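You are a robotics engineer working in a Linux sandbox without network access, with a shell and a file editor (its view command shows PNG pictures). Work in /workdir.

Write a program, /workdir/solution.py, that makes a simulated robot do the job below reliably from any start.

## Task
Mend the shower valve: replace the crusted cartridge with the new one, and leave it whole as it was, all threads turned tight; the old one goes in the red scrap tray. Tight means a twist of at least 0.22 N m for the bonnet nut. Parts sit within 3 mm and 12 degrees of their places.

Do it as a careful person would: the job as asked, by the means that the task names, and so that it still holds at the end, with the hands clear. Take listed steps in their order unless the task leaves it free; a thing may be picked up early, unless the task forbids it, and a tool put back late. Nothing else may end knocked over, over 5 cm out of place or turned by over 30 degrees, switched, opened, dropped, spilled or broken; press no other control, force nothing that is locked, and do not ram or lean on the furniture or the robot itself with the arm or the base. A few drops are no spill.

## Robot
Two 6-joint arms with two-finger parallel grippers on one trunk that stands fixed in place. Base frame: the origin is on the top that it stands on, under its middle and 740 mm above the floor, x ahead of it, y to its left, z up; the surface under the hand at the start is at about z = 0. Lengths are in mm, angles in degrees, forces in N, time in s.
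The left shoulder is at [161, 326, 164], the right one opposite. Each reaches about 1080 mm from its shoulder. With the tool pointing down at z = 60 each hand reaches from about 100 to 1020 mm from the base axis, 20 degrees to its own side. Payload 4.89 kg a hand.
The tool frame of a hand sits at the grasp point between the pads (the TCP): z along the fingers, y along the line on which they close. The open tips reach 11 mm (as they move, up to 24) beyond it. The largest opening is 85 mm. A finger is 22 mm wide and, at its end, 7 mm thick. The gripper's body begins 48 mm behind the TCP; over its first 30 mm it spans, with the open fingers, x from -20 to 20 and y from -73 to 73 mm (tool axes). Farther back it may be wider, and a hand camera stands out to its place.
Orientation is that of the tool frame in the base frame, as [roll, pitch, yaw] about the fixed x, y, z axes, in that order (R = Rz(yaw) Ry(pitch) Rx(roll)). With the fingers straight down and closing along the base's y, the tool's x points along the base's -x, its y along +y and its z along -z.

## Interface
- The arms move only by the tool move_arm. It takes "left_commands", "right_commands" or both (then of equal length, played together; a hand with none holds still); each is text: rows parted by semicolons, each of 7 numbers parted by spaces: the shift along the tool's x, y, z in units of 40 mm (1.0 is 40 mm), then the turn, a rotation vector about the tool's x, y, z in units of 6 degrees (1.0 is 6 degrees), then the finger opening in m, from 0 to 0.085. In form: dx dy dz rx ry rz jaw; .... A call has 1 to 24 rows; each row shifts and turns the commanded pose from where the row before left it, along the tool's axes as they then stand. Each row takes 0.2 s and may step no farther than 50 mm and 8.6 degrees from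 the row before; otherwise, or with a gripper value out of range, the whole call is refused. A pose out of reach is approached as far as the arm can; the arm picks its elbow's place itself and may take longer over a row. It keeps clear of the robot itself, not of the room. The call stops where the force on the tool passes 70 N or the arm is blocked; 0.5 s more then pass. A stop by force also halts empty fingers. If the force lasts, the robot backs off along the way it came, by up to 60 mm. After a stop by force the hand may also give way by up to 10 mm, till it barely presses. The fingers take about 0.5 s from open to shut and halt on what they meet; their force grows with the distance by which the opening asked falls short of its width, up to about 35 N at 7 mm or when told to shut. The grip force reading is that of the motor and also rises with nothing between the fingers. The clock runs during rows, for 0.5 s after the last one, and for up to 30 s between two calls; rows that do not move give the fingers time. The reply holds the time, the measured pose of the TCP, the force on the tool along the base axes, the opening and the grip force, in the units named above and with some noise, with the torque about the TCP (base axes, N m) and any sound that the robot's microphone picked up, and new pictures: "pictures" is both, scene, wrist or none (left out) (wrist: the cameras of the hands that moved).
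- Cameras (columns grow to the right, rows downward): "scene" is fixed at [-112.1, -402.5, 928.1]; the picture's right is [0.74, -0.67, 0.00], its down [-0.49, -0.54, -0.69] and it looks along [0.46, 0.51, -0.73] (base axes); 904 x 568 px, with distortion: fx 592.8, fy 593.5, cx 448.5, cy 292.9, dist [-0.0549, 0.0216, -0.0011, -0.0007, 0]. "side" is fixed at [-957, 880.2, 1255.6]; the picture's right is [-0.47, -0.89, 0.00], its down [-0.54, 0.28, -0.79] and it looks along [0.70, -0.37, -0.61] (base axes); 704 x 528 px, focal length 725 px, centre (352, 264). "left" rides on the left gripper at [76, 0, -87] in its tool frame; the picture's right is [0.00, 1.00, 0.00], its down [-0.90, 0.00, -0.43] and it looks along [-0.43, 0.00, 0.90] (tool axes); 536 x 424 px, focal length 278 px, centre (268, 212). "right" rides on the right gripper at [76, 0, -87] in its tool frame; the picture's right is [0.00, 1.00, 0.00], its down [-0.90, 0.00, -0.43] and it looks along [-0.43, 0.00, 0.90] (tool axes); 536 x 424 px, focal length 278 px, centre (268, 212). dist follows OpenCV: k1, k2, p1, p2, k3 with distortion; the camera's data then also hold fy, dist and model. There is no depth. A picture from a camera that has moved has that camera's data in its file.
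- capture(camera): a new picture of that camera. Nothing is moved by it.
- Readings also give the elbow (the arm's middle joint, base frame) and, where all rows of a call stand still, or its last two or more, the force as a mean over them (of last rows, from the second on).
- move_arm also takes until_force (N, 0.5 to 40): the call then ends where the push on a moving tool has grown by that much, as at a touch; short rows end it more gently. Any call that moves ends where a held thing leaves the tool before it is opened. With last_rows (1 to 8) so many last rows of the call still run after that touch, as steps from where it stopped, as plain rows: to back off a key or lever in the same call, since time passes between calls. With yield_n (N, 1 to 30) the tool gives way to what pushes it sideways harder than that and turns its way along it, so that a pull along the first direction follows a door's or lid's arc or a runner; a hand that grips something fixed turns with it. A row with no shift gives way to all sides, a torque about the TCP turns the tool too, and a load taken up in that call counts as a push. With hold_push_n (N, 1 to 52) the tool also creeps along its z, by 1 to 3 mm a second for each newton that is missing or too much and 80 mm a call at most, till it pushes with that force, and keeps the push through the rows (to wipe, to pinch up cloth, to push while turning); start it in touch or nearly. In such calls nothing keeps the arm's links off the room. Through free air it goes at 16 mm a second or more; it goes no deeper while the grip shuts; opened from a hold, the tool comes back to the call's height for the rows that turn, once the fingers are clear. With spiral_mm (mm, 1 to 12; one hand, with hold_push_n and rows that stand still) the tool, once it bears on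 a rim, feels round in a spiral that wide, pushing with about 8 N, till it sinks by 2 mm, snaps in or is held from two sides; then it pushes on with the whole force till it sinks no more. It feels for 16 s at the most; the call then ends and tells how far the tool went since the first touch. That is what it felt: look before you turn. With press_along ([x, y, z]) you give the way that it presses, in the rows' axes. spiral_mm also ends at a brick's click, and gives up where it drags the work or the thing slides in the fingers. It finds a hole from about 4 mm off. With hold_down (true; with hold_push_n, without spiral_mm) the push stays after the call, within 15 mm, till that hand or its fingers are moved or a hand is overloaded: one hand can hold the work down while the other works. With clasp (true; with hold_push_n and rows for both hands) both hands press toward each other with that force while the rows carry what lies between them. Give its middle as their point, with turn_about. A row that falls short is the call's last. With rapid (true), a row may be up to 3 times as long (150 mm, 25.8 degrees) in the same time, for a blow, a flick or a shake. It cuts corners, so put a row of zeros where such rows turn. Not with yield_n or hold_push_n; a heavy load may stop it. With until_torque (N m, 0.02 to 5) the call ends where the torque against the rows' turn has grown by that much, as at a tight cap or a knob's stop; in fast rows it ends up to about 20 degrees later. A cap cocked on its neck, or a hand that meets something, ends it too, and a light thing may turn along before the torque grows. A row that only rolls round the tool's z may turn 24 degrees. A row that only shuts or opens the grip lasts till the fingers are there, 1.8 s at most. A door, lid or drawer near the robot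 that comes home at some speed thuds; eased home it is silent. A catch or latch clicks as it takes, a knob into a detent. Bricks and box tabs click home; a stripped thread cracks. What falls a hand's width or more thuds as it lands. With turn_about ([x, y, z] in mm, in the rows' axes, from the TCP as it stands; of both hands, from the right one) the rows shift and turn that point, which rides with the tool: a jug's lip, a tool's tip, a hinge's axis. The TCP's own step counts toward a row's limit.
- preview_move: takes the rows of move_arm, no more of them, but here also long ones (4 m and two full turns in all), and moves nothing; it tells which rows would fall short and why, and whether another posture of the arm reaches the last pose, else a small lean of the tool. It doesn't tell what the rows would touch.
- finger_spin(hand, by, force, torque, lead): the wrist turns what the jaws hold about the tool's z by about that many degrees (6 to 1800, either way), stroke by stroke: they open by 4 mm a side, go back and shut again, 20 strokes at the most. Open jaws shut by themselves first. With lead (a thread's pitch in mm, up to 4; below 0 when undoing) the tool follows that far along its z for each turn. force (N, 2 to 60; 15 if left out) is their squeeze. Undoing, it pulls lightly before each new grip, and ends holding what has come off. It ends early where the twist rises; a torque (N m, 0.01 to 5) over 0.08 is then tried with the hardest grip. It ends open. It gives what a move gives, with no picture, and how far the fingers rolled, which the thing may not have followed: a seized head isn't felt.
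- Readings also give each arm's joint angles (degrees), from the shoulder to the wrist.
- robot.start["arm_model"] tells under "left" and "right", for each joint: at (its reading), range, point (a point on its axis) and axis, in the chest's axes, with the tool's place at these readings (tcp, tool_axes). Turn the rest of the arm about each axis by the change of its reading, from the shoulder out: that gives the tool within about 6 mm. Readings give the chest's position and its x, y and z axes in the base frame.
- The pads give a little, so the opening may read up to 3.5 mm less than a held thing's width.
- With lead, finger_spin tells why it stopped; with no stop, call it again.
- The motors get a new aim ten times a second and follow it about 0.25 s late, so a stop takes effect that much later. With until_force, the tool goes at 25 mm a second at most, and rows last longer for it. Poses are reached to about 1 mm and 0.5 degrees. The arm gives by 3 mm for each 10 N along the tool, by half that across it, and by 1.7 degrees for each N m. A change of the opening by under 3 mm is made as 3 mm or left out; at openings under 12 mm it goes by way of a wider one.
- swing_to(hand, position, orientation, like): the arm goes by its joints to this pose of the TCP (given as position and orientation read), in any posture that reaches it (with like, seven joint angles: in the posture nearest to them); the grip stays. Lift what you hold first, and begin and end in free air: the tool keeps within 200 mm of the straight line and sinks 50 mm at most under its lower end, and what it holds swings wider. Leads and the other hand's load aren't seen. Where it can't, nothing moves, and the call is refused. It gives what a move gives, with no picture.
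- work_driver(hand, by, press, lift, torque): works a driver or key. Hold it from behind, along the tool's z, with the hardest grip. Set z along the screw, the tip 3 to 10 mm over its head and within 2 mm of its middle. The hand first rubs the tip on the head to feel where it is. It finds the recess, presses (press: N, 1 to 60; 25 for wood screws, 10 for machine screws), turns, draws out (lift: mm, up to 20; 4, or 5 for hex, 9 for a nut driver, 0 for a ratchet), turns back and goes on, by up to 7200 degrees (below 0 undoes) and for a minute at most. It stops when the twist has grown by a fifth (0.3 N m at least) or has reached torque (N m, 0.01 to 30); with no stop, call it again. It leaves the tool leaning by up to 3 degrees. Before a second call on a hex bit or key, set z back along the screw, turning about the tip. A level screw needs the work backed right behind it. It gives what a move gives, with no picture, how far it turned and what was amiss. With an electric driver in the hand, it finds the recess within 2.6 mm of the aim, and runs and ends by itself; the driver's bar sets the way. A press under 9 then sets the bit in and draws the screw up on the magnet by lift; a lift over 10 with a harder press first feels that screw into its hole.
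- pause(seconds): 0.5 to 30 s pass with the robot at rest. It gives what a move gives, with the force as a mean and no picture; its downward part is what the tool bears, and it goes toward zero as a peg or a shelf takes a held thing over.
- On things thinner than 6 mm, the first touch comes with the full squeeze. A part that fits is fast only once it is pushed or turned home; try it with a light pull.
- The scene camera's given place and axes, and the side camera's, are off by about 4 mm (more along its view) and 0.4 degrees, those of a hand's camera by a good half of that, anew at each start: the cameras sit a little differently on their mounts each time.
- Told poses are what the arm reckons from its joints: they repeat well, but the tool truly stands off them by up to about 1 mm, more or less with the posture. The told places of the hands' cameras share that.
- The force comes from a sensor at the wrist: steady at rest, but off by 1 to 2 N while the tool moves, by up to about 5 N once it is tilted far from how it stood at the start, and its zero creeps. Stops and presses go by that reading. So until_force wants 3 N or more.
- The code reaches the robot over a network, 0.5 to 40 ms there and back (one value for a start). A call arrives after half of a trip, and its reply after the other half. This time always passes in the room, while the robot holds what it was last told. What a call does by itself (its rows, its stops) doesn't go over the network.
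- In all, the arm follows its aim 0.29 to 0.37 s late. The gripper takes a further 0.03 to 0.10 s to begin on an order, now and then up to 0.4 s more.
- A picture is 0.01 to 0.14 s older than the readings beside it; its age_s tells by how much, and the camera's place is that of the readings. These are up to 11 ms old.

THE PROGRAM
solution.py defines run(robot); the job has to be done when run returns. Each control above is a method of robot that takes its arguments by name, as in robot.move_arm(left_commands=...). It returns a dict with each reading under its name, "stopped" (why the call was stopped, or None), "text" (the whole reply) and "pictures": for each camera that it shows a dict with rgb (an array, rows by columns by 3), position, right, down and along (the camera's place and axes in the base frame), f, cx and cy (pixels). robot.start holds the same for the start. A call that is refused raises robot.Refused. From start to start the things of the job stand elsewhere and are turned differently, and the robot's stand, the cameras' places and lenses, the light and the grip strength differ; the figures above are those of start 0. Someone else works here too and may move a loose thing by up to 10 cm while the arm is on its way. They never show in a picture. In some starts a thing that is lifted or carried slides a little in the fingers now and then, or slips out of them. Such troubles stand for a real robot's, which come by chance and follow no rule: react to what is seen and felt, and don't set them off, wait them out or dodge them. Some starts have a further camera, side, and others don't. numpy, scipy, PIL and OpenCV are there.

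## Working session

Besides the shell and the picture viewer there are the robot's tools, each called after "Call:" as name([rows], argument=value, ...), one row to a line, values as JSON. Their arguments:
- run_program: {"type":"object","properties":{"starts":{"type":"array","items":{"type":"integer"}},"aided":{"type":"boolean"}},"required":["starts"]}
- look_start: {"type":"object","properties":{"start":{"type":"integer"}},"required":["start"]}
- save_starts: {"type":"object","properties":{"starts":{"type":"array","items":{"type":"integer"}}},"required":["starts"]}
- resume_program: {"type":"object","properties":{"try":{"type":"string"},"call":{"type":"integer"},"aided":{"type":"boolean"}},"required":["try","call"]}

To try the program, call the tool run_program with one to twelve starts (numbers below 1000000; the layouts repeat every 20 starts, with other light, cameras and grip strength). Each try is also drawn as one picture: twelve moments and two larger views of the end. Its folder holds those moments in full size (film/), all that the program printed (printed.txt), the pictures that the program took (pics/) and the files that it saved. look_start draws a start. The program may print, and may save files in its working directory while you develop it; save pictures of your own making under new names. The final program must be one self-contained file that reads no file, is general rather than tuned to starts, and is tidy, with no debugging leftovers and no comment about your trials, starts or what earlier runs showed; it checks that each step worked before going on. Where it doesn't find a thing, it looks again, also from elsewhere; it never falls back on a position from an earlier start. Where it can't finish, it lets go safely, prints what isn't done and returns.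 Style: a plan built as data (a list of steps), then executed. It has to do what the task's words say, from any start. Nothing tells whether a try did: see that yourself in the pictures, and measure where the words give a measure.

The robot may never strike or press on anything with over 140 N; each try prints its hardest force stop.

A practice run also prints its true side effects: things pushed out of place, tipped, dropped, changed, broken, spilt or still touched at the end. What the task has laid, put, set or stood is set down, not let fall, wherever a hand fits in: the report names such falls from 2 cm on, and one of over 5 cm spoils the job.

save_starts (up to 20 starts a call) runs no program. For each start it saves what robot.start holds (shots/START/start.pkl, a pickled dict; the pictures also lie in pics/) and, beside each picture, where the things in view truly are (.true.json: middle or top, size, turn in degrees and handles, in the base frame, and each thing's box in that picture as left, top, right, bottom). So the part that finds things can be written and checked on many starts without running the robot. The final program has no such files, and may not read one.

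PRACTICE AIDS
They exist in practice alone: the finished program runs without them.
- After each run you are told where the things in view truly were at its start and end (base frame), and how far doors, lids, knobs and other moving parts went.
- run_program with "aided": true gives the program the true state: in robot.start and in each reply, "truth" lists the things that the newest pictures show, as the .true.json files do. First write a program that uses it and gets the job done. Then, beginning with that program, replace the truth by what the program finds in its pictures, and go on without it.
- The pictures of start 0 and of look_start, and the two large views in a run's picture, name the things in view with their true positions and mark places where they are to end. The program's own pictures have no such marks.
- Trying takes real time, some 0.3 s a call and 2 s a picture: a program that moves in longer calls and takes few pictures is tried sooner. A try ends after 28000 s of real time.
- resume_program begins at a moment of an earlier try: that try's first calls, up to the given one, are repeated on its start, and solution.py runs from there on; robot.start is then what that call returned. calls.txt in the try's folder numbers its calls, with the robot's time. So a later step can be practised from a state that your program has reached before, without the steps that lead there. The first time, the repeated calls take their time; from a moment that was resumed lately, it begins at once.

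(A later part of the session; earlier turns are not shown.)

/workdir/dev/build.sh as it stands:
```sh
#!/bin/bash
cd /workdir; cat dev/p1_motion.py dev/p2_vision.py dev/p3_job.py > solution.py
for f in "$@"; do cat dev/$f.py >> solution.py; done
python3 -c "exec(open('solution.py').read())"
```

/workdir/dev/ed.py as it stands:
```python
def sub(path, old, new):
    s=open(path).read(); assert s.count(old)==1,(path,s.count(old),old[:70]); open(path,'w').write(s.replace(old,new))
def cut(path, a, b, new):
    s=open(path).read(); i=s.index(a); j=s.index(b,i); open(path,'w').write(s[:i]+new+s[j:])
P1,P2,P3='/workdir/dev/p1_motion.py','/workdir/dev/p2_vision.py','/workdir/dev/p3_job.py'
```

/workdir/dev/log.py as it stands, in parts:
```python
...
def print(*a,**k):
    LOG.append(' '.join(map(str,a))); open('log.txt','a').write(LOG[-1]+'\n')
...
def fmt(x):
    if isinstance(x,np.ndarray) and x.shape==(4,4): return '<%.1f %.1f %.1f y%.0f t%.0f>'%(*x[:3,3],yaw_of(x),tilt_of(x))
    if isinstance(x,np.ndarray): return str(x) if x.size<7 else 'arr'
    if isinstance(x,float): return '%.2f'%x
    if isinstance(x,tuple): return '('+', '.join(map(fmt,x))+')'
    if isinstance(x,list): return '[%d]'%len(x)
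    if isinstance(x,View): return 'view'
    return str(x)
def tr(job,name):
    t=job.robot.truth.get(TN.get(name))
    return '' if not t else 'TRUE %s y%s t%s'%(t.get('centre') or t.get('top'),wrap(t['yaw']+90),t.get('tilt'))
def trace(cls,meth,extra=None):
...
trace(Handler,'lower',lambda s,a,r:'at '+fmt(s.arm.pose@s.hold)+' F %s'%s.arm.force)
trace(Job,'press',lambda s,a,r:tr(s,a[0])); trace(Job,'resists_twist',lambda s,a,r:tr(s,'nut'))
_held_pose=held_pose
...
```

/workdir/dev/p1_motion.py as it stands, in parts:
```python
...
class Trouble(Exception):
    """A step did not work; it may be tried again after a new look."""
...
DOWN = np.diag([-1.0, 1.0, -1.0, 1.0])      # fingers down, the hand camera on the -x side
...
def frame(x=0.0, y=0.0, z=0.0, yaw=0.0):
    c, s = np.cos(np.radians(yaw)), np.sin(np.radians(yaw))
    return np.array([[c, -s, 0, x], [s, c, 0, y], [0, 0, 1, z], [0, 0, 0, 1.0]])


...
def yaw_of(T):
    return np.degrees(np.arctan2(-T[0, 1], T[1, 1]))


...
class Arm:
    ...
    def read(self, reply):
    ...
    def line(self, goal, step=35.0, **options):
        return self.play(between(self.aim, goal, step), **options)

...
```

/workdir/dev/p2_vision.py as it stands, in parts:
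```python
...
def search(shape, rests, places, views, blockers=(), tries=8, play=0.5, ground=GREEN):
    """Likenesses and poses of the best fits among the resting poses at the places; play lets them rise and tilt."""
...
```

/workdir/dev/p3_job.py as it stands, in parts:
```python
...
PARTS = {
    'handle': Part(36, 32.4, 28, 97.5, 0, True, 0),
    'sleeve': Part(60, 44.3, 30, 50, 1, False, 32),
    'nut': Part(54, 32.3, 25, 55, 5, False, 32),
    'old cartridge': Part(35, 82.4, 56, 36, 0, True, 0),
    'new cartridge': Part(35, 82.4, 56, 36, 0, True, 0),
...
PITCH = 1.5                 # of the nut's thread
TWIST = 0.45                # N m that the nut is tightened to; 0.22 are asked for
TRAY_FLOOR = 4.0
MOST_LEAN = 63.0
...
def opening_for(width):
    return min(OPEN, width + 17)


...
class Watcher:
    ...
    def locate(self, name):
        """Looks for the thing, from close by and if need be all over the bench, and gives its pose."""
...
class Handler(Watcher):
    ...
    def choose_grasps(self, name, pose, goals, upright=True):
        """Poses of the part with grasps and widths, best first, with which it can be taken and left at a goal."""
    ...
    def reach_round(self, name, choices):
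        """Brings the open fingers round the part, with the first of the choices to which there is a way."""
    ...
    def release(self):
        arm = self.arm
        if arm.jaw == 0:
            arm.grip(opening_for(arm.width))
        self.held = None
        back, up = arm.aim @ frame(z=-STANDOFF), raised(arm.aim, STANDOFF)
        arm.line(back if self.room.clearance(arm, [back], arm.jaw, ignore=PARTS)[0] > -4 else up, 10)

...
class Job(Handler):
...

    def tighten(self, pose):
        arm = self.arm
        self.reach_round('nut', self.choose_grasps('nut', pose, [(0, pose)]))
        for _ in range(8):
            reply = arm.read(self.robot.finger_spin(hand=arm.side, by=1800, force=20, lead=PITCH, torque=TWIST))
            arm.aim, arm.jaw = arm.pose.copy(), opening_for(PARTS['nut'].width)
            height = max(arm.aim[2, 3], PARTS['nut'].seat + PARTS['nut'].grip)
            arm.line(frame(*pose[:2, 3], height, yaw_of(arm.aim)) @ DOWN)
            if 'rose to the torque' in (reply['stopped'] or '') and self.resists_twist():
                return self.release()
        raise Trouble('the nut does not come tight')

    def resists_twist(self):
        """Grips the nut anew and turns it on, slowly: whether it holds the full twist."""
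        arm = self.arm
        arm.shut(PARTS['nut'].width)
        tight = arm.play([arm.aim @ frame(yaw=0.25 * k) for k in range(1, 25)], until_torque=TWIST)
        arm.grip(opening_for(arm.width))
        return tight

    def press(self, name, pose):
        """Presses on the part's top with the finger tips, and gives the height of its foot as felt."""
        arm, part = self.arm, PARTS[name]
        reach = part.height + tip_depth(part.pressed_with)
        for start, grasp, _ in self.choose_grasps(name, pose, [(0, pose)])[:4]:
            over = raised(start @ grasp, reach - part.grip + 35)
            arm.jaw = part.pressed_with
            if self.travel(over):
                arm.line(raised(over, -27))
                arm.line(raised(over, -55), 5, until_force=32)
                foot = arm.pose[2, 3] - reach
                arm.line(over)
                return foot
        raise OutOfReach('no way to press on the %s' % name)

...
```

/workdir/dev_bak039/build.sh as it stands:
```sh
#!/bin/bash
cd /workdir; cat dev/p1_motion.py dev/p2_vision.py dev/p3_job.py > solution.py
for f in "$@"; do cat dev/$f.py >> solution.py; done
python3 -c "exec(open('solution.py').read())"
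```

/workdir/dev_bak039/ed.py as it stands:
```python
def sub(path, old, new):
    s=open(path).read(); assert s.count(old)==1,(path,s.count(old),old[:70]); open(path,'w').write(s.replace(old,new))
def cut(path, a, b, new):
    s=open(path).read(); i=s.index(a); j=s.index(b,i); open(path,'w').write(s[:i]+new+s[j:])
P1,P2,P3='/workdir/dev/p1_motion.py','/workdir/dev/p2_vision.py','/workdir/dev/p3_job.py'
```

```bash
cd /workdir; python3 - <<'EOF'
import glob,re
for f in sorted(glob.glob('runs/0[234]*/log.txt')):
    L=open(f).read().split('\n')
    idx=[i for i,l in enumerate(L) if 'fingers rolled' in l]
    if not idx: continue
    before=[l for l in L[:idx[0]] if 'locate(nut)' in l]
    after=[l for l in L[idx[-1]:] if 'press(nut' in l]
    if not before or not after: continue
    g=lambda l:(float(re.search(r'TRUE \[.*?, ([-0-9.]+)\] y([-0-9.]+)',l).group(1)),float(re.search(r'TRUE \[.*?, ([-0-9.]+)\] y([-0-9.]+)',l).group(2)))
    try: (z0,a),(z1,b)=g(before[-1]),g(after[0])
    except Exception as e: continue
    r=[re.search(r'rolled: ([-0-9.]+)',L[i]).group(1) for i in idx]
    print(f[5:-8],'z',z0,z1,'yaw',a,b,'turned',(a-b+180)%360-180+1080,r, 'resists', sum('resists_twist' in l for l in L))
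EOF
```

```text
025_start1 z 76.0 71.0 yaw 58.0 42.0 turned 1096.0 ['1010.0', '86.0'] resists 1
025_start2 z 76.0 71.0 yaw -143.0 -172.0 turned 1109.0 ['920.0', '181.0'] resists 1
025_start3 z 76.0 71.0 yaw -84.0 -104.0 turned 1100.0 ['1100.0', '0.0'] resists 1
025_start5 z 76.0 71.0 yaw -21.0 -48.0 turned 1107.0 ['1105.0'] resists 1
029_start1 z 76.0 71.0 yaw -161.0 177.0 turned 1102.0 ['1010.0', '79.0'] resists 1
030_start2 z 76.0 71.0 yaw -30.0 -54.0 turned 1104.0 ['1107.0'] resists 1
030_start3 z 76.0 71.0 yaw -34.0 -53.0 turned 1099.0 ['1010.0', '95.0'] resists 1
030_start4 z 76.0 71.0 yaw -32.0 -55.0 turned 1103.0 ['890.0', '214.0', '0.0'] resists 2
030_start5 z 76.0 71.0 yaw -29.0 -47.0 turned 1098.0 ['980.0', '105.0'] resists 1
030_start6 z 76.0 71.0 yaw -31.0 -50.0 turned 1099.0 ['1050.0', '39.0', '0.0'] resists 2
030_start7 z 76.0 71.0 yaw -32.0 -49.0 turned 1097.0 ['920.0', '126.0'] resists 1
031_start10 z 76.0 71.0 yaw -31.0 -50.0 turned 1099.0 ['1080.0', '12.0', '0.0'] resists 2
031_start11 z 76.0 71.0 yaw -12.0 -38.0 turned 1106.0 ['1000.0', '80.0'] resists 1
034_start8 z 76.0 71.0 yaw 20.0 -2.0 turned 1102.0 ['1060.0', '28.0'] resists 1
034_start9 z 76.0 71.0 yaw -61.0 -87.0 turned 1106.0 ['890.0', '205.0', '8.0'] resists 2
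038_start13 z 76.0 71.0 yaw 45.0 22.0 turned 1103.0 ['1000.0', '80.0'] resists 1
038_start14 z 76.0 71.0 yaw -32.0 -50.0 turned 1098.0 ['1048.0'] resists 1
038_start15 z 76.0 71.0 yaw 26.0 -1.0 turned 1107.0 ['1010.0', '79.0'] resists 1
038_start16 z 76.0 71.0 yaw -31.0 -52.0 turned 1101.0 ['1091.0'] resists 1
038_start17 z 76.0 71.0 yaw -29.0 -48.0 turned 1099.0 ['1070.0', '31.0'] resists 1
039_start8 z 76.0 71.0 yaw -32.0 -56.0 turned 1104.0 ['900.0', '361.0'] resists 1
040_start10 z 76.0 71.0 yaw -34.0 -52.0 turned 1098.0 ['1080.0', '7.0'] resists 1
040_start11 z 76.0 71.0 yaw -31.0 -48.0 turned 1097.0 ['970.0', '133.0'] resists 1
040_start18 z 76.0 71.0 yaw 21.0 -2.0 turned 1103.0 ['1046.0'] resists 1
040_start19 z 76.0 71.0 yaw -32.0 -49.0 turned 1097.0 ['920.0', '128.0'] resists 1
040_start8 z 76.0 71.0 yaw -1.0 -25.0 turned 1104.0 ['900.0', '187.0', '0.0', '0.0'] resists 3
040_start9 z 76.0 71.0 yaw 17.0 -5.0 turned 1102.0 ['920.0', '131.0'] resists 1
```

```bash
cd /workdir; grep -n finger_spin runs/040_start9/calls.txt; cat > solution.py <<'EOF'
import numpy as np
def run(robot):
    def state(tag):
        r=robot.move_arm(left_commands='0 0 0 0 0 0 0.071;0 0 0 0 0 0 0.071',pictures='wrist')
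        print(tag,[(t['centre'],t['yaw']) for t in r['truth'] if t['name']=='bonnet nut'])
    state('begin')
    for tq in (0.06,0.1,0.15,0.22,0.22,0.3,0.3,0.45,0.45,0.6):
        for k in range(4):
            r=robot.finger_spin(hand='left',by=1800,force=20,lead=1.5,torque=tq)
            if r['stopped']: break
        state('%.2f %s %s'%(tq,[l for l in r['text'].split('\n') if 'rolled' in l or 'heard' in l],(r['stopped'] or '')[:50]))
EOF
```

```text
358:358 588.1 s finger_spin
360:360 613.6 s finger_spin
```

Call:
resume_program(try="040_start9", call=357, aided=true)

```text
start 9: the program ran to its end; ended at 726 s after 22 calls; force stops 0; side effects: none; picture: runs/041_start9/film.png
truly, at the start (base frame, mm): new cartridge middle [157.0, -318.0, 41.0], turned -45.0 degrees; lever handle middle [282.0, -110.0, 113.0], turned -90.0 degrees; trim sleeve middle [310.0, -110.0, 72.0], turned -90.0 degrees; red scrap tray top [201.0, 170.0, 4.0], turned -78.0 degrees; leaflet middle [554.0, -196.0, 133.0], turned -100.0 degrees
truly, at the end (base frame, mm): new cartridge middle [309.0, -110.0, 77.0], turned -87.0 degrees; lever handle middle [328.0, -328.0, 16.0], turned -90.0 degrees; bonnet nut middle [310.0, -110.0, 71.0], turned -97.0 degrees; trim sleeve middle [358.0, 47.0, 22.0], turned -91.0 degrees; crusted cartridge middle [202.0, 170.0, 45.0], turned -53.0 degrees; red scrap tray top [201.0, 170.0, 4.0], turned -78.0 degrees; leaflet middle [554.0, -196.0, 133.0], turned -100.0 degrees; scrap tray middle [201.0, 170.0, 15.0], turned -78.0 degrees
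begin [([310.0, -110.0, 76.0], -73.0)]
0.06 ['fingers rolled: 131.0'] the twist at the wrist rose to the torque asked fo [([310.0, -110.0, 71.0], -86.0)]
0.10 ['fingers rolled: 0.0'] the twist at the wrist rose to the torque asked fo [([310.0, -110.0, 71.0], -87.0)]
0.15 ['fingers rolled: 0.0'] the twist at the wrist rose to the torque asked fo [([310.0, -110.0, 71.0], -89.0)]
0.22 ['fingers rolled: 0.0'] the twist at the wrist rose to the torque asked fo [([310.0, -110.0, 71.0], -91.0)]
0.22 ['fingers rolled: 0.0'] the twist at the wrist rose to the torque asked fo [([310.0, -110.0, 71.0], -93.0)]
0.30 ['fingers rolled: 0.0'] the twist at the wrist rose to the torque asked fo [([310.0, -110.0, 71.0], -95.0)]
0.30 ['fingers rolled: 0.0'] the twist at the wrist rose to the torque asked fo [([310.0, -110.0, 71.0], -95.0)]
0.45 ['fingers rolled: 0.0'] the twist at the wrist rose to the torque asked fo [([310.0, -110.0, 71.0], -96.0)]
0.45 ['fingers rolled: 0.0'] the twist at the wrist rose to the torque asked fo [([310.0, -110.0, 71.0], -96.0)]
0.60 ['fingers rolled: 0.0'] the twist at the wrist rose to the torque asked fo [([310.0, -110.0, 71.0], -97.0)]
```

```bash
cd /workdir; cat > solution.py <<'EOF'
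import numpy as np
np.set_printoptions(precision=2,suppress=True)
def run(robot):
    def nut(r): return [(t['yaw']) for t in r['truth'] if t['name']=='bonnet nut']
    r=robot.finger_spin(hand='left',by=1000,force=20,lead=1.5,torque=0.45)
    print([l for l in r['text'].split('\n') if 'rolled' in l],r['stopped'])
    r=robot.move_arm(left_commands='0 0 0 0 0 0 0.060',pictures='wrist'); print(nut(r),r['left_position'],r['left_orientation'],r['left_torque'])
    r=robot.move_arm(left_commands='0 0 0 0 0 0 0',pictures='wrist')
    for k in range(60):
        d=-nut(r)[0]%360
        step=6 if (d<65 or d>120) else 1.0
        r=robot.move_arm(left_commands='0 0 0 0 0 %f 0;0 0 0 0 0 0 0;0 0 0 0 0 0 0'%(step/6),pictures='wrist')
        T=[r['left_torque']]
        if step==1 and d>76:
            for _ in range(7): T.append(robot.move_arm(left_commands='0 0 0 0 0 0 0')['left_torque'])
        T=np.array(T)
        print(nut(r),r['left_orientation'][2],'Tz %.2f sd %.2f'%(T[:,2].mean(),T[:,2].std()),r['stopped'] or '', [l for l in r['text'].split('\n') if 'heard' in l] or '')
        if len(T)>1 and T[:,2].mean()>1.0: break
EOF
```

```text
(no output)
```

Call:
resume_program(try="040_start9", call=357, aided=true)

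```text
start 9: the program ran to its end; ended at 640 s after 63 calls; force stops 1, the hardest at 73 N; side effects: shower nut is still touched; picture: runs/042_start9/film.png
truly, at the start (base frame, mm): new cartridge middle [157.0, -318.0, 41.0], turned -45.0 degrees; lever handle middle [282.0, -110.0, 113.0], turned -90.0 degrees; trim sleeve middle [310.0, -110.0, 72.0], turned -90.0 degrees; red scrap tray top [201.0, 170.0, 4.0], turned -78.0 degrees; leaflet middle [554.0, -196.0, 133.0], turned -100.0 degrees
truly, at the end (base frame, mm): new cartridge middle [309.0, -110.0, 77.0], turned -87.0 degrees; lever handle middle [328.0, -328.0, 16.0], turned -90.0 degrees; bonnet nut middle [310.0, -110.0, 72.0], turned 56.0 degrees; trim sleeve middle [358.0, 47.0, 22.0], turned -91.0 degrees; crusted cartridge middle [202.0, 170.0, 45.0], turned -53.0 degrees; red scrap tray top [201.0, 170.0, 4.0], turned -78.0 degrees; leaflet middle [554.0, -196.0, 133.0], turned -100.0 degrees; scrap tray middle [201.0, 170.0, 15.0], turned -78.0 degrees
['fingers rolled: 920.0'] None
[84.0] [310.4, -109.7, 82.5] [-179.9, 1.0, -20.6] [-0.04, 0.08, -0.03]
[79.0] -26.5 Tz 0.00 sd 0.00  
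[73.0] -32.4 Tz 0.00 sd 0.00  
[66.0] -38.6 Tz 0.00 sd 0.00  
[61.0] -44.5 Tz -0.06 sd 0.00  
[58.0] -46.8 Tz -0.07 sd 0.00  
[58.0] -47.1 Tz 0.01 sd 0.00  
[58.0] -47.0 Tz -0.02 sd 0.00  
[58.0] -47.3 Tz 0.01 sd 0.00  
[57.0] -47.5 Tz -0.01 sd 0.00  
[57.0] -47.7 Tz -0.06 sd 0.00  
[57.0] -47.9 Tz 0.00 sd 0.00  
[57.0] -48.1 Tz 0.01 sd 0.00  
[57.0] -48.2 Tz -0.06 sd 0.00  
[56.0] -48.8 Tz 0.00 sd 0.00  
[56.0] -48.9 Tz 0.01 sd 0.00  
[56.0] -48.9 Tz 0.00 sd 0.00  
[56.0] -49.3 Tz 0.00 sd 0.00  
[56.0] -49.4 Tz -0.07 sd 0.00  
[55.0] -49.7 Tz 0.00 sd 0.00  
[55.0] -49.6 Tz -0.01 sd 0.00  
[55.0] -49.5 Tz -0.07 sd 0.00 stopped in row 2 (left hand): the force on the tool passed its limit at 73 N (the readings are from after the stop); the commanded pose is now the measured one 
[56.0] -49.5 Tz -0.05 sd 0.00  
[56.0] -49.5 Tz -0.07 sd 0.00  
[56.0] -49.5 Tz -0.06 sd 0.00  
[55.0] -49.5 Tz -0.01 sd 0.00  
[56.0] -49.5 Tz -0.05 sd 0.00  
[55.0] -49.5 Tz 0.00 sd 0.00  
[55.0] -49.5 Tz -0.06 sd 0.00  
[55.0] -49.5 Tz 0.01 sd 0.00  
[55.0] -49.5 Tz -0.07 sd 0.00  
[55.0] -49.5 Tz -0.06 sd 0.00  
[55.0] -49.5 Tz -0.03 sd 0.00  
[56.0] -49.5 Tz -0.07 sd 0.00  
[55.0] -49.5 Tz 0.01 sd 0.00  
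[55.0] -49.5 Tz -0.07 sd 0.00  
[56.0] -49.5 Tz 0.01 sd 0.00  
[55.0] -49.5 Tz -0.06 sd 0.00  
[56.0] -49.5 Tz -0.07 sd 0.00  
[55.0] -49.5 Tz -0.01 sd 0.00  
[56.0] -49.5 Tz -0.06 sd 0.00  
[55.0] -49.5 Tz 0.01 sd 0.00  
[56.0] -49.5 Tz -0.06 sd 0.00  
[55.0] -49.5 Tz 0.02 sd 0.00  
[56.0] -49.5 Tz -0.07 sd 0.00  
[55.0] -49.5 Tz -0.02 sd 0.00  
[56.0] -49.5 Tz -0.08 sd 0.00  
[55.0] -49.5 Tz -0.03 sd 0.00  
[56.0] -49.5 Tz -0.07 sd 0.00  
[55.0] -49.5 Tz 0.01 sd 0.00  
[56.0] -49.5 Tz -0.07 sd 0.00  
[56.0] -49.5 Tz 0.00 sd 0.00  
[55.0] -49.5 Tz -0.05 sd 0.00  
[56.0] -49.5 Tz -0.04 sd 0.00  
[55.0] -49.5 Tz -0.02 sd 0.00  
[56.0] -49.5 Tz -0.05 sd 0.00  
[55.0] -49.5 Tz 0.00 sd 0.00  
[56.0] -49.5 Tz -0.07 sd 0.00  
[55.0] -49.5 Tz 0.00 sd 0.00  
[55.0] -49.5 Tz -0.08 sd 0.00  
[56.0] -49.5 Tz -0.04 sd 0.00
```

```bash
cd /workdir; cat > solution.py <<'EOF'
import numpy as np
np.set_printoptions(precision=2,suppress=True)
def run(robot):
    def nut(r): return [(t['yaw']) for t in r['truth'] if t['name']=='bonnet nut']
    for by in (1000,145):
        r=robot.finger_spin(hand='left',by=by,force=20,lead=1.5,torque=0.45)
        print([l for l in r['text'].split('\n') if 'rolled' in l],r['stopped'])
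    r=robot.move_arm(left_commands='0 0 0 0 0 0 0.070',pictures='wrist'); print(nut(r),r['left_position'],r['left_orientation'],r['left_torque'])
    back=(r['left_orientation'][2]-60)%360-360
    n=int(abs(back)//12)+1
    r=robot.move_arm(left_commands=';'.join(['0 0 0 0 0 %f 0.070'%(back/n/6)]*n+['0 0 0 0 0 0 0.06']*2),pictures='wrist'); print(nut(r),r['left_position'],r['left_orientation'],r['left_torque'])
    r=robot.move_arm(left_commands='0 0 0 0 0 0 0',pictures='wrist')
    for k in range(36):
        d=-nut(r)[0]%360
        step=5 if (d<72 or d>120) else 1.0
        r=robot.move_arm(left_commands='0 0 0 0 0 %f 0;0 0 0 0 0 0 0;0 0 0 0 0 0 0'%(step/6),pictures='wrist')
        T=[r['left_torque']]
        if step==1 and d>76:
            for _ in range(7): T.append(robot.move_arm(left_commands='0 0 0 0 0 0 0')['left_torque'])
        T=np.array(T)
        print(nut(r),r['left_orientation'][2],'Tz %.2f sd %.2f'%(T[:,2].mean(),T[:,2].std()),(r['stopped'] or '')[:60], [l for l in r['text'].split('\n') if 'heard' in l or 'short' in l] or '')
        if len(T)>1 and T[:,2].mean()>1.0: break
EOF
```

```text
(no output)
```

Call:
resume_program(try="040_start9", call=357, aided=true)

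```text
start 9: the program ran to its end; ended at 824 s after 251 calls; force stops 0; side effects: shower nut is still touched; picture: runs/043_start9/film.png
truly, at the start (base frame, mm): new cartridge middle [157.0, -318.0, 41.0], turned -45.0 degrees; lever handle middle [282.0, -110.0, 113.0], turned -90.0 degrees; trim sleeve middle [310.0, -110.0, 72.0], turned -90.0 degrees; red scrap tray top [201.0, 170.0, 4.0], turned -78.0 degrees; leaflet middle [554.0, -196.0, 133.0], turned -100.0 degrees
truly, at the end (base frame, mm): new cartridge middle [309.0, -110.0, 77.0], turned -87.0 degrees; lever handle middle [328.0, -328.0, 16.0], turned -90.0 degrees; bonnet nut middle [310.0, -110.0, 71.0], turned -92.0 degrees; trim sleeve middle [358.0, 47.0, 22.0], turned -91.0 degrees; crusted cartridge middle [202.0, 170.0, 45.0], turned -53.0 degrees; red scrap tray top [201.0, 170.0, 4.0], turned -78.0 degrees; leaflet middle [554.0, -196.0, 133.0], turned -100.0 degrees; scrap tray middle [201.0, 170.0, 15.0], turned -78.0 degrees
['fingers rolled: 920.0'] None
['fingers rolled: 145.0'] None
[-60.0] [310.4, -109.6, 82.3] [-179.9, 0.3, 15.2] [-0.03, 0.0, -0.04]
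[-60.0] [310.5, -109.6, 82.0] [-180.0, 0.3, 59.9] [-0.03, 0.0, -0.02]
[-65.0] 55.0 Tz -0.08 sd 0.00  
[-70.0] 50.0 Tz -0.03 sd 0.00  
[-75.0] 44.9 Tz 0.02 sd 0.00  
[-76.0] 44.0 Tz 0.01 sd 0.00  
[-76.0] 43.0 Tz 0.00 sd 0.00  
[-77.0] 42.1 Tz 0.04 sd 0.00  
[-78.0] 41.0 Tz -0.01 sd 0.06  
[-79.0] 39.9 Tz -0.01 sd 0.02  
[-80.0] 38.9 Tz -0.04 sd 0.06  
[-81.0] 37.9 Tz -0.04 sd 0.04  
[-81.0] 36.9 Tz -0.02 sd 0.07  
[-82.0] 36.3 Tz 0.01 sd 0.07  
[-82.0] 35.2 Tz -0.03 sd 0.07  
[-83.0] 34.1 Tz -0.02 sd 0.07  
[-83.0] 33.1 Tz -0.01 sd 0.08  
[-84.0] 32.4 Tz -0.05 sd 0.08  
[-84.0] 31.3 Tz -0.06 sd 0.09  
[-84.0] 30.3 Tz -0.07 sd 0.08  
[-85.0] 29.2 Tz -0.03 sd 0.11  
[-85.0] 28.3 Tz -0.07 sd 0.08  
[-85.0] 27.2 Tz -0.13 sd 0.11  
[-85.0] 26.2 Tz -0.15 sd 0.12  
[-84.0] 25.2 Tz -0.17 sd 0.09  
[-84.0] 24.2 Tz -0.16 sd 0.11  
[-83.0] 23.1 Tz -0.15 sd 0.07  
[-83.0] 22.0 Tz 0.01 sd 0.10  
[-84.0] 21.1 Tz 0.06 sd 0.08  
[-85.0] 20.2 Tz 0.08 sd 0.08  
[-85.0] 19.4 Tz 0.13 sd 0.07  
[-86.0] 18.5 Tz 0.19 sd 0.06  
[-87.0] 17.7 Tz 0.17 sd 0.06  
[-88.0] 16.5 Tz 0.23 sd 0.10  
[-88.0] 15.9 Tz 0.29 sd 0.04  
[-89.0] 14.8 Tz 0.34 sd 0.17  
[-90.0] 13.9 Tz 0.31 sd 0.16  
[-91.0] 12.9 Tz 0.36 sd 0.22
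```

```bash
cd /workdir; cat > solution.py <<'EOF'
import numpy as np
def run(robot):
    def state(tag):
        r=robot.move_arm(left_commands='0 0 0 0 0 0 0.071;0 0 0 0 0 0 0.071',pictures='wrist')
        print(tag,[(t['centre'][2],t['yaw']) for t in r['truth'] if t['name'] in ('bonnet nut','new cartridge')])
    for tq in (0.7,0.7,0.7,0.9,0.9,1.2,1.2,1.6,2.0,3.0,3.0):
        for k in range(4):
            r=robot.finger_spin(hand='left',by=1800 if tq==0.7 else 60,force=20,lead=1.5,torque=tq)
            if r['stopped'] or tq>0.7: break
        state('%.2f %s %s'%(tq,[l for l in r['text'].split('\n') if 'rolled' in l or 'heard' in l],(r['stopped'] or '')[:90]))
EOF
```

```text
(no output)
```

Call:
resume_program(try="040_start9", call=357, aided=true)

```text
start 9: the program ran to its end; ended at 763 s after 23 calls; force stops 0; side effects: none; picture: runs/044_start9/film.png
truly, at the start (base frame, mm): new cartridge middle [157.0, -318.0, 41.0], turned -45.0 degrees; lever handle middle [282.0, -110.0, 113.0], turned -90.0 degrees; trim sleeve middle [310.0, -110.0, 72.0], turned -90.0 degrees; red scrap tray top [201.0, 170.0, 4.0], turned -78.0 degrees; leaflet middle [554.0, -196.0, 133.0], turned -100.0 degrees
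truly, at the end (base frame, mm): new cartridge middle [309.0, -110.0, 77.0], turned -87.0 degrees; lever handle middle [328.0, -328.0, 16.0], turned -90.0 degrees; bonnet nut middle [310.0, -110.0, 71.0], turned -100.0 degrees; trim sleeve middle [358.0, 47.0, 22.0], turned -91.0 degrees; crusted cartridge middle [202.0, 170.0, 45.0], turned -53.0 degrees; red scrap tray top [201.0, 170.0, 4.0], turned -78.0 degrees; leaflet middle [554.0, -196.0, 133.0], turned -100.0 degrees; scrap tray middle [201.0, 170.0, 15.0], turned -78.0 degrees
0.70 ['fingers rolled: 131.0'] the twist at the wrist rose to the torque asked for [(77.0, -87.0), (71.0, -95.0)]
0.70 ['fingers rolled: 0.0'] the twist at the wrist rose to the torque asked for [(77.0, -87.0), (71.0, -96.0)]
0.70 ['fingers rolled: 0.0'] the twist at the wrist rose to the torque asked for [(77.0, -87.0), (71.0, -97.0)]
0.90 ['fingers rolled: 0.0'] the twist at the wrist rose to the torque asked for [(77.0, -87.0), (71.0, -97.0)]
0.90 ['fingers rolled: 0.0'] the twist at the wrist rose to the torque asked for [(77.0, -87.0), (71.0, -98.0)]
1.20 ['fingers rolled: 60.0']  [(77.0, -87.0), (71.0, -99.0)]
1.20 ['fingers rolled: 60.0']  [(77.0, -87.0), (71.0, -99.0)]
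1.60 ['fingers rolled: 60.0']  [(77.0, -87.0), (71.0, -100.0)]
2.00 ['fingers rolled: 60.0']  [(77.0, -87.0), (71.0, -100.0)]
3.00 ['fingers rolled: 60.0']  [(77.0, -87.0), (71.0, -100.0)]
3.00 ['fingers rolled: 60.0']  [(77.0, -87.0), (71.0, -100.0)]
```

```bash
cd /workdir; cat > /tmp/e3.py <<'EOF'
exec(open('/workdir/dev/ed.py').read())
sub(P3,"""TWIST = 0.45                # N m that the nut is tightened to; 0.22 are asked for
""","""TIGHT = 0.33                # N m that the nut has to resist, with a margin over the 0.22 asked for
LAST_PULL = 0.7             # N m that it is tightened with
""")
s=open(P3).read()
a=s.index("    def tighten(self, pose):"); b=s.index("    def press(self, name, pose):")
s=s[:a]+'''    def tighten(self, pose):
        """Runs the nut down, pulls it tight and tries with a new grip whether it resists."""
        self.reach_round('nut', self.choose_grasps('nut', pose, [(0, pose)]))
        for _ in range(8):
            if self.spin(pose, 1800, TIGHT):
                self.spin(pose, 30, LAST_PULL)
                if self.spin(pose, 15, TIGHT):
                    return self.release()
        raise Trouble('the nut does not come tight')

    def spin(self, pose, by, torque):
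        """Screws the nut on, by that much at the most. True if its twist has reached the torque."""
        arm, part = self.arm, PARTS['nut']
        reply = arm.read(self.robot.finger_spin(hand=arm.side, by=by, force=20, lead=PITCH, torque=torque))
        arm.aim, arm.jaw = arm.pose.copy(), opening_for(part.width)
        arm.line(frame(*pose[:2, 3], max(arm.aim[2, 3], part.seat + part.grip), yaw_of(arm.aim)) @ DOWN)
        return 'rose to the torque' in (reply['stopped'] or '')

'''+s[b:]
open(P3,'w').write(s)
s=open('/workdir/dev/log.py').read()
s=s.replace("trace(Job,'resists_twist',lambda s,a,r:tr(s,'nut'))","trace(Job,'spin',lambda s,a,r:fmt(s.arm.pose@DOWN))")
open('/workdir/dev/log.py','w').write(s)
EOF
python3 /tmp/e3.py; grep -n "torque" dev/p1_motion.py; cat > dev/nut.py <<'EOF'
import glob,re,sys
for f in sorted(sum((glob.glob('/workdir/runs/%s*/log.txt'%a) for a in sys.argv[1:]),[])):
    L=open(f).read().split('\n')
    idx=[i for i,l in enumerate(L) if 'fingers rolled' in l]
    if not idx: continue
    before=[l for l in L[:idx[0]] if 'locate(nut)' in l]
    after=[l for l in L[idx[-1]:] if 'press(nut' in l]
    if not before or not after: continue
    g=lambda l:(float(re.search(r'TRUE \[.*?, ([-0-9.]+)\] y([-0-9.]+)',l).group(1)),float(re.search(r'TRUE \[.*?, ([-0-9.]+)\] y([-0-9.]+)',l).group(2)))
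    try: (z0,a),(z1,b)=g(before[-1]),g(after[0])
    except Exception as e: continue
    r=[re.search(r'rolled: ([-0-9.]+)',L[i]).group(1)+('*' if 'rose' in L[i] else '') for i in idx]
    print(f.split('/')[-2],'z',z0,z1,'turned',(a-b+180)%360-180+1080,r)
EOF
grep -n "resists\|TWIST" dev/*.py | head; dev/build.sh spy log
```

```text
174:        self.torque = np.array(reply[self.side + '_torque'], float)
dev/p3_job.py:806:        """Runs the nut down, pulls it tight and tries with a new grip whether it resists."""
```

Call:
run_program(starts=[0,12,13,14,15,16,17,8], aided=true)

```text
start 0: the program ran to its end; ended at 812 s after 468 calls; force stops 0; side effects: none; picture: runs/045_start0/film.png
truly, at the start (base frame, mm): new cartridge middle [189.0, -6.0, 41.0], turned -137.0 degrees; lever handle middle [182.0, 190.0, 113.0], turned -90.0 degrees; trim sleeve middle [210.0, 190.0, 72.0], turned -90.0 degrees; red scrap tray top [240.0, 428.0, 4.0], turned -74.0 degrees; green coil middle [410.0, 730.0, 14.0], turned -173.0 degrees; leaflet middle [508.0, 85.0, 133.0], turned -76.0 degrees; scrap tray middle [240.0, 428.0, 15.0], turned -74.0 degrees
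truly, at the end (base frame, mm): new cartridge middle [208.0, 190.0, 77.0], turned -90.0 degrees; lever handle middle [182.0, 190.0, 114.0], turned -90.0 degrees; trim sleeve middle [210.0, 190.0, 72.0], turned -91.0 degrees; crusted cartridge middle [288.0, 414.0, 45.0], turned 106.0 degrees; red scrap tray top [240.0, 428.0, 4.0], turned -74.0 degrees; leaflet middle [508.0, 85.0, 133.0], turned -76.0 degrees; scrap tray middle [240.0, 428.0, 15.0], turned -74.0 degrees
the valve is mended | calls 468 time 811.7 cpu 56 | troubles 2

start 12: the program ran to its end; ended at 775 s after 415 calls; force stops 0; side effects: none; picture: runs/045_start12/film.png
truly, at the start (base frame, mm): new cartridge middle [201.0, -65.0, 41.0], turned 122.0 degrees; lever handle middle [282.0, -110.0, 113.0], turned -90.0 degrees; trim sleeve middle [310.0, -110.0, 72.0], turned -90.0 degrees; red scrap tray top [172.0, 117.0, 4.0], turned -74.0 degrees; leaflet middle [645.0, -122.0, 133.0], turned -93.0 degrees
truly, at the end (base frame, mm): new cartridge middle [308.0, -110.0, 77.0], turned -89.0 degrees; lever handle middle [281.0, -110.0, 114.0], turned -90.0 degrees; trim sleeve middle [310.0, -110.0, 72.0], turned -90.0 degrees; crusted cartridge middle [173.0, 119.0, 45.0], turned 166.0 degrees; red scrap tray top [172.0, 117.0, 4.0], turned -74.0 degrees; leaflet middle [645.0, -122.0, 133.0], turned -93.0 degrees
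the valve is mended | calls 415 time 774.9 cpu 56 | troubles 0

start 13: the program ran to its end; ended at 1117 s after 688 calls; force stops 0; side effects: none; picture: runs/045_start13/film.png
truly, at the start (base frame, mm): new cartridge middle [123.0, 131.0, 41.0], turned 43.0 degrees; lever handle middle [281.0, 190.0, 113.0], turned -90.0 degrees; trim sleeve middle [310.0, 190.0, 72.0], turned -90.0 degrees; red scrap tray top [430.0, 485.0, 4.0], turned -78.0 degrees; leaflet middle [580.0, 142.0, 133.0], turned -70.0 degrees; scrap tray middle [430.0, 485.0, 15.0], turned -78.0 degrees; green coil middle [510.0, 731.0, 14.0], turned -173.0 degrees
truly, at the end (base frame, mm): new cartridge middle [308.0, 190.0, 77.0], turned -91.0 degrees; lever handle middle [282.0, 190.0, 113.0], turned -90.0 degrees; trim sleeve middle [310.0, 190.0, 72.0], turned -90.0 degrees; crusted cartridge middle [431.0, 483.0, 45.0], turned 42.0 degrees; red scrap tray top [430.0, 485.0, 4.0], turned -78.0 degrees; leaflet middle [580.0, 142.0, 133.0], turned -70.0 degrees
the valve is mended | calls 688 time 1116.5 cpu 79 | troubles 5

start 14: the program ran to its end; ended at 738 s after 436 calls; force stops 0; side effects: none; picture: runs/045_start14/film.png
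truly, at the start (base frame, mm): new cartridge middle [242.0, -241.0, 41.0], turned -26.0 degrees; lever handle middle [232.0, -60.0, 113.0], turned -90.0 degrees; trim sleeve middle [260.0, -60.0, 72.0], turned -90.0 degrees; red scrap tray top [218.0, 235.0, 4.0], turned -118.0 degrees; leaflet middle [541.0, -41.0, 133.0], turned -86.0 degrees
truly, at the end (base frame, mm): new cartridge middle [258.0, -60.0, 77.0], turned -91.0 degrees; lever handle middle [231.0, -60.0, 114.0], turned -90.0 degrees; trim sleeve middle [260.0, -60.0, 72.0], turned -90.0 degrees; crusted cartridge middle [220.0, 234.0, 45.0], turned 30.0 degrees; red scrap tray top [218.0, 235.0, 4.0], turned -118.0 degrees; leaflet middle [541.0, -41.0, 133.0], turned -86.0 degrees
the valve is mended | calls 436 time 738.4 cpu 37 | troubles 0

start 15: the program ran to its end; ended at 736 s after 410 calls; force stops 0; side effects: none; picture: runs/045_start15/film.png
truly, at the start (base frame, mm): new cartridge middle [331.0, -184.0, 41.0], turned 99.0 degrees; lever handle middle [282.0, -10.0, 113.0], turned -90.0 degrees; trim sleeve middle [310.0, -10.0, 72.0], turned -90.0 degrees; red scrap tray top [254.0, 232.0, 4.0], turned -64.0 degrees; leaflet middle [593.0, -112.0, 133.0], turned -80.0 degrees
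truly, at the end (base frame, mm): new cartridge middle [308.0, -10.0, 77.0], turned -90.0 degrees; lever handle middle [282.0, -10.0, 114.0], turned -90.0 degrees; trim sleeve middle [310.0, -10.0, 72.0], turned -90.0 degrees; crusted cartridge middle [257.0, 235.0, 45.0], turned 153.0 degrees; red scrap tray top [254.0, 232.0, 4.0], turned -64.0 degrees; leaflet middle [593.0, -112.0, 133.0], turned -80.0 degrees; scrap tray middle [254.0, 232.0, 15.0], turned -64.0 degrees
the valve is mended | calls 410 time 736.3 cpu 36 | troubles 0

start 16: the program ran to its end; ended at 740 s after 428 calls; force stops 0; side effects: none; picture: runs/045_start16/film.png
truly, at the start (base frame, mm): new cartridge middle [86.0, 145.0, 41.0], turned -129.0 degrees; lever handle middle [182.0, 140.0, 113.0], turned -90.0 degrees; trim sleeve middle [210.0, 140.0, 72.0], turned -90.0 degrees; red scrap tray top [286.0, 374.0, 4.0], turned -103.0 degrees; leaflet middle [527.0, 120.0, 133.0], turned -83.0 degrees; green coil middle [410.0, 680.0, 14.0], turned -173.0 degrees; scrap tray middle [286.0, 374.0, 15.0], turned -103.0 degrees
truly, at the end (base frame, mm): new cartridge middle [208.0, 140.0, 77.0], turned -90.0 degrees; lever handle middle [181.0, 140.0, 114.0], turned -91.0 degrees; trim sleeve middle [210.0, 140.0, 72.0], turned -90.0 degrees; crusted cartridge middle [288.0, 373.0, 45.0], turned 47.0 degrees; red scrap tray top [286.0, 374.0, 4.0], turned -103.0 degrees; leaflet middle [527.0, 120.0, 133.0], turned -83.0 degrees; scrap tray middle [286.0, 374.0, 15.0], turned -103.0 degrees
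the valve is mended | calls 428 time 740.1 cpu 38 | troubles 0

start 17: the program ran to its end; ended at 725 s after 411 calls; force stops 0; side effects: none; picture: runs/045_start17/film.png
truly, at the start (base frame, mm): new cartridge middle [370.0, -222.0, 41.0], turned 111.0 degrees; lever handle middle [282.0, -10.0, 113.0], turned -90.0 degrees; trim sleeve middle [310.0, -10.0, 72.0], turned -90.0 degrees; red scrap tray top [259.0, 274.0, 4.0], turned -88.0 degrees; leaflet middle [592.0, -124.0, 133.0], turned -110.0 degrees; green coil middle [510.0, 530.0, 14.0], turned -173.0 degrees
truly, at the end (base frame, mm): new cartridge middle [308.0, -11.0, 77.0], turned -90.0 degrees; lever handle middle [282.0, -10.0, 114.0], turned -90.0 degrees; trim sleeve middle [310.0, -10.0, 72.0], turned -90.0 degrees; crusted cartridge middle [263.0, 272.0, 45.0], turned 40.0 degrees; red scrap tray top [259.0, 274.0, 4.0], turned -88.0 degrees; leaflet middle [592.0, -124.0, 133.0], turned -110.0 degrees
the valve is mended | calls 411 time 725.2 cpu 36 | troubles 0

start 8: the program ran to its end; ended at 805 s after 463 calls; force stops 0; side effects: none; picture: runs/045_start8/film.png
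truly, at the start (base frame, mm): new cartridge middle [280.0, -104.0, 41.0], turned -131.0 degrees; lever handle middle [282.0, 140.0, 113.0], turned -90.0 degrees; trim sleeve middle [310.0, 140.0, 72.0], turned -90.0 degrees; red scrap tray top [254.0, 418.0, 4.0], turned -98.0 degrees; scrap tray middle [254.0, 418.0, 15.0], turned -98.0 degrees; green coil middle [510.0, 680.0, 14.0], turned -173.0 degrees; leaflet middle [586.0, 234.0, 133.0], turned -106.0 degrees
truly, at the end (base frame, mm): new cartridge middle [308.0, 140.0, 77.0], turned -90.0 degrees; lever handle middle [281.0, 140.0, 114.0], turned -90.0 degrees; trim sleeve middle [310.0, 140.0, 72.0], turned -90.0 degrees; crusted cartridge middle [295.0, 412.0, 45.0], turned 82.0 degrees; red scrap tray top [254.0, 418.0, 4.0], turned -98.0 degrees; leaflet middle [586.0, 234.0, 133.0], turned -106.0 degrees
the valve is mended | calls 463 time 804.5 cpu 49 | troubles 1
```

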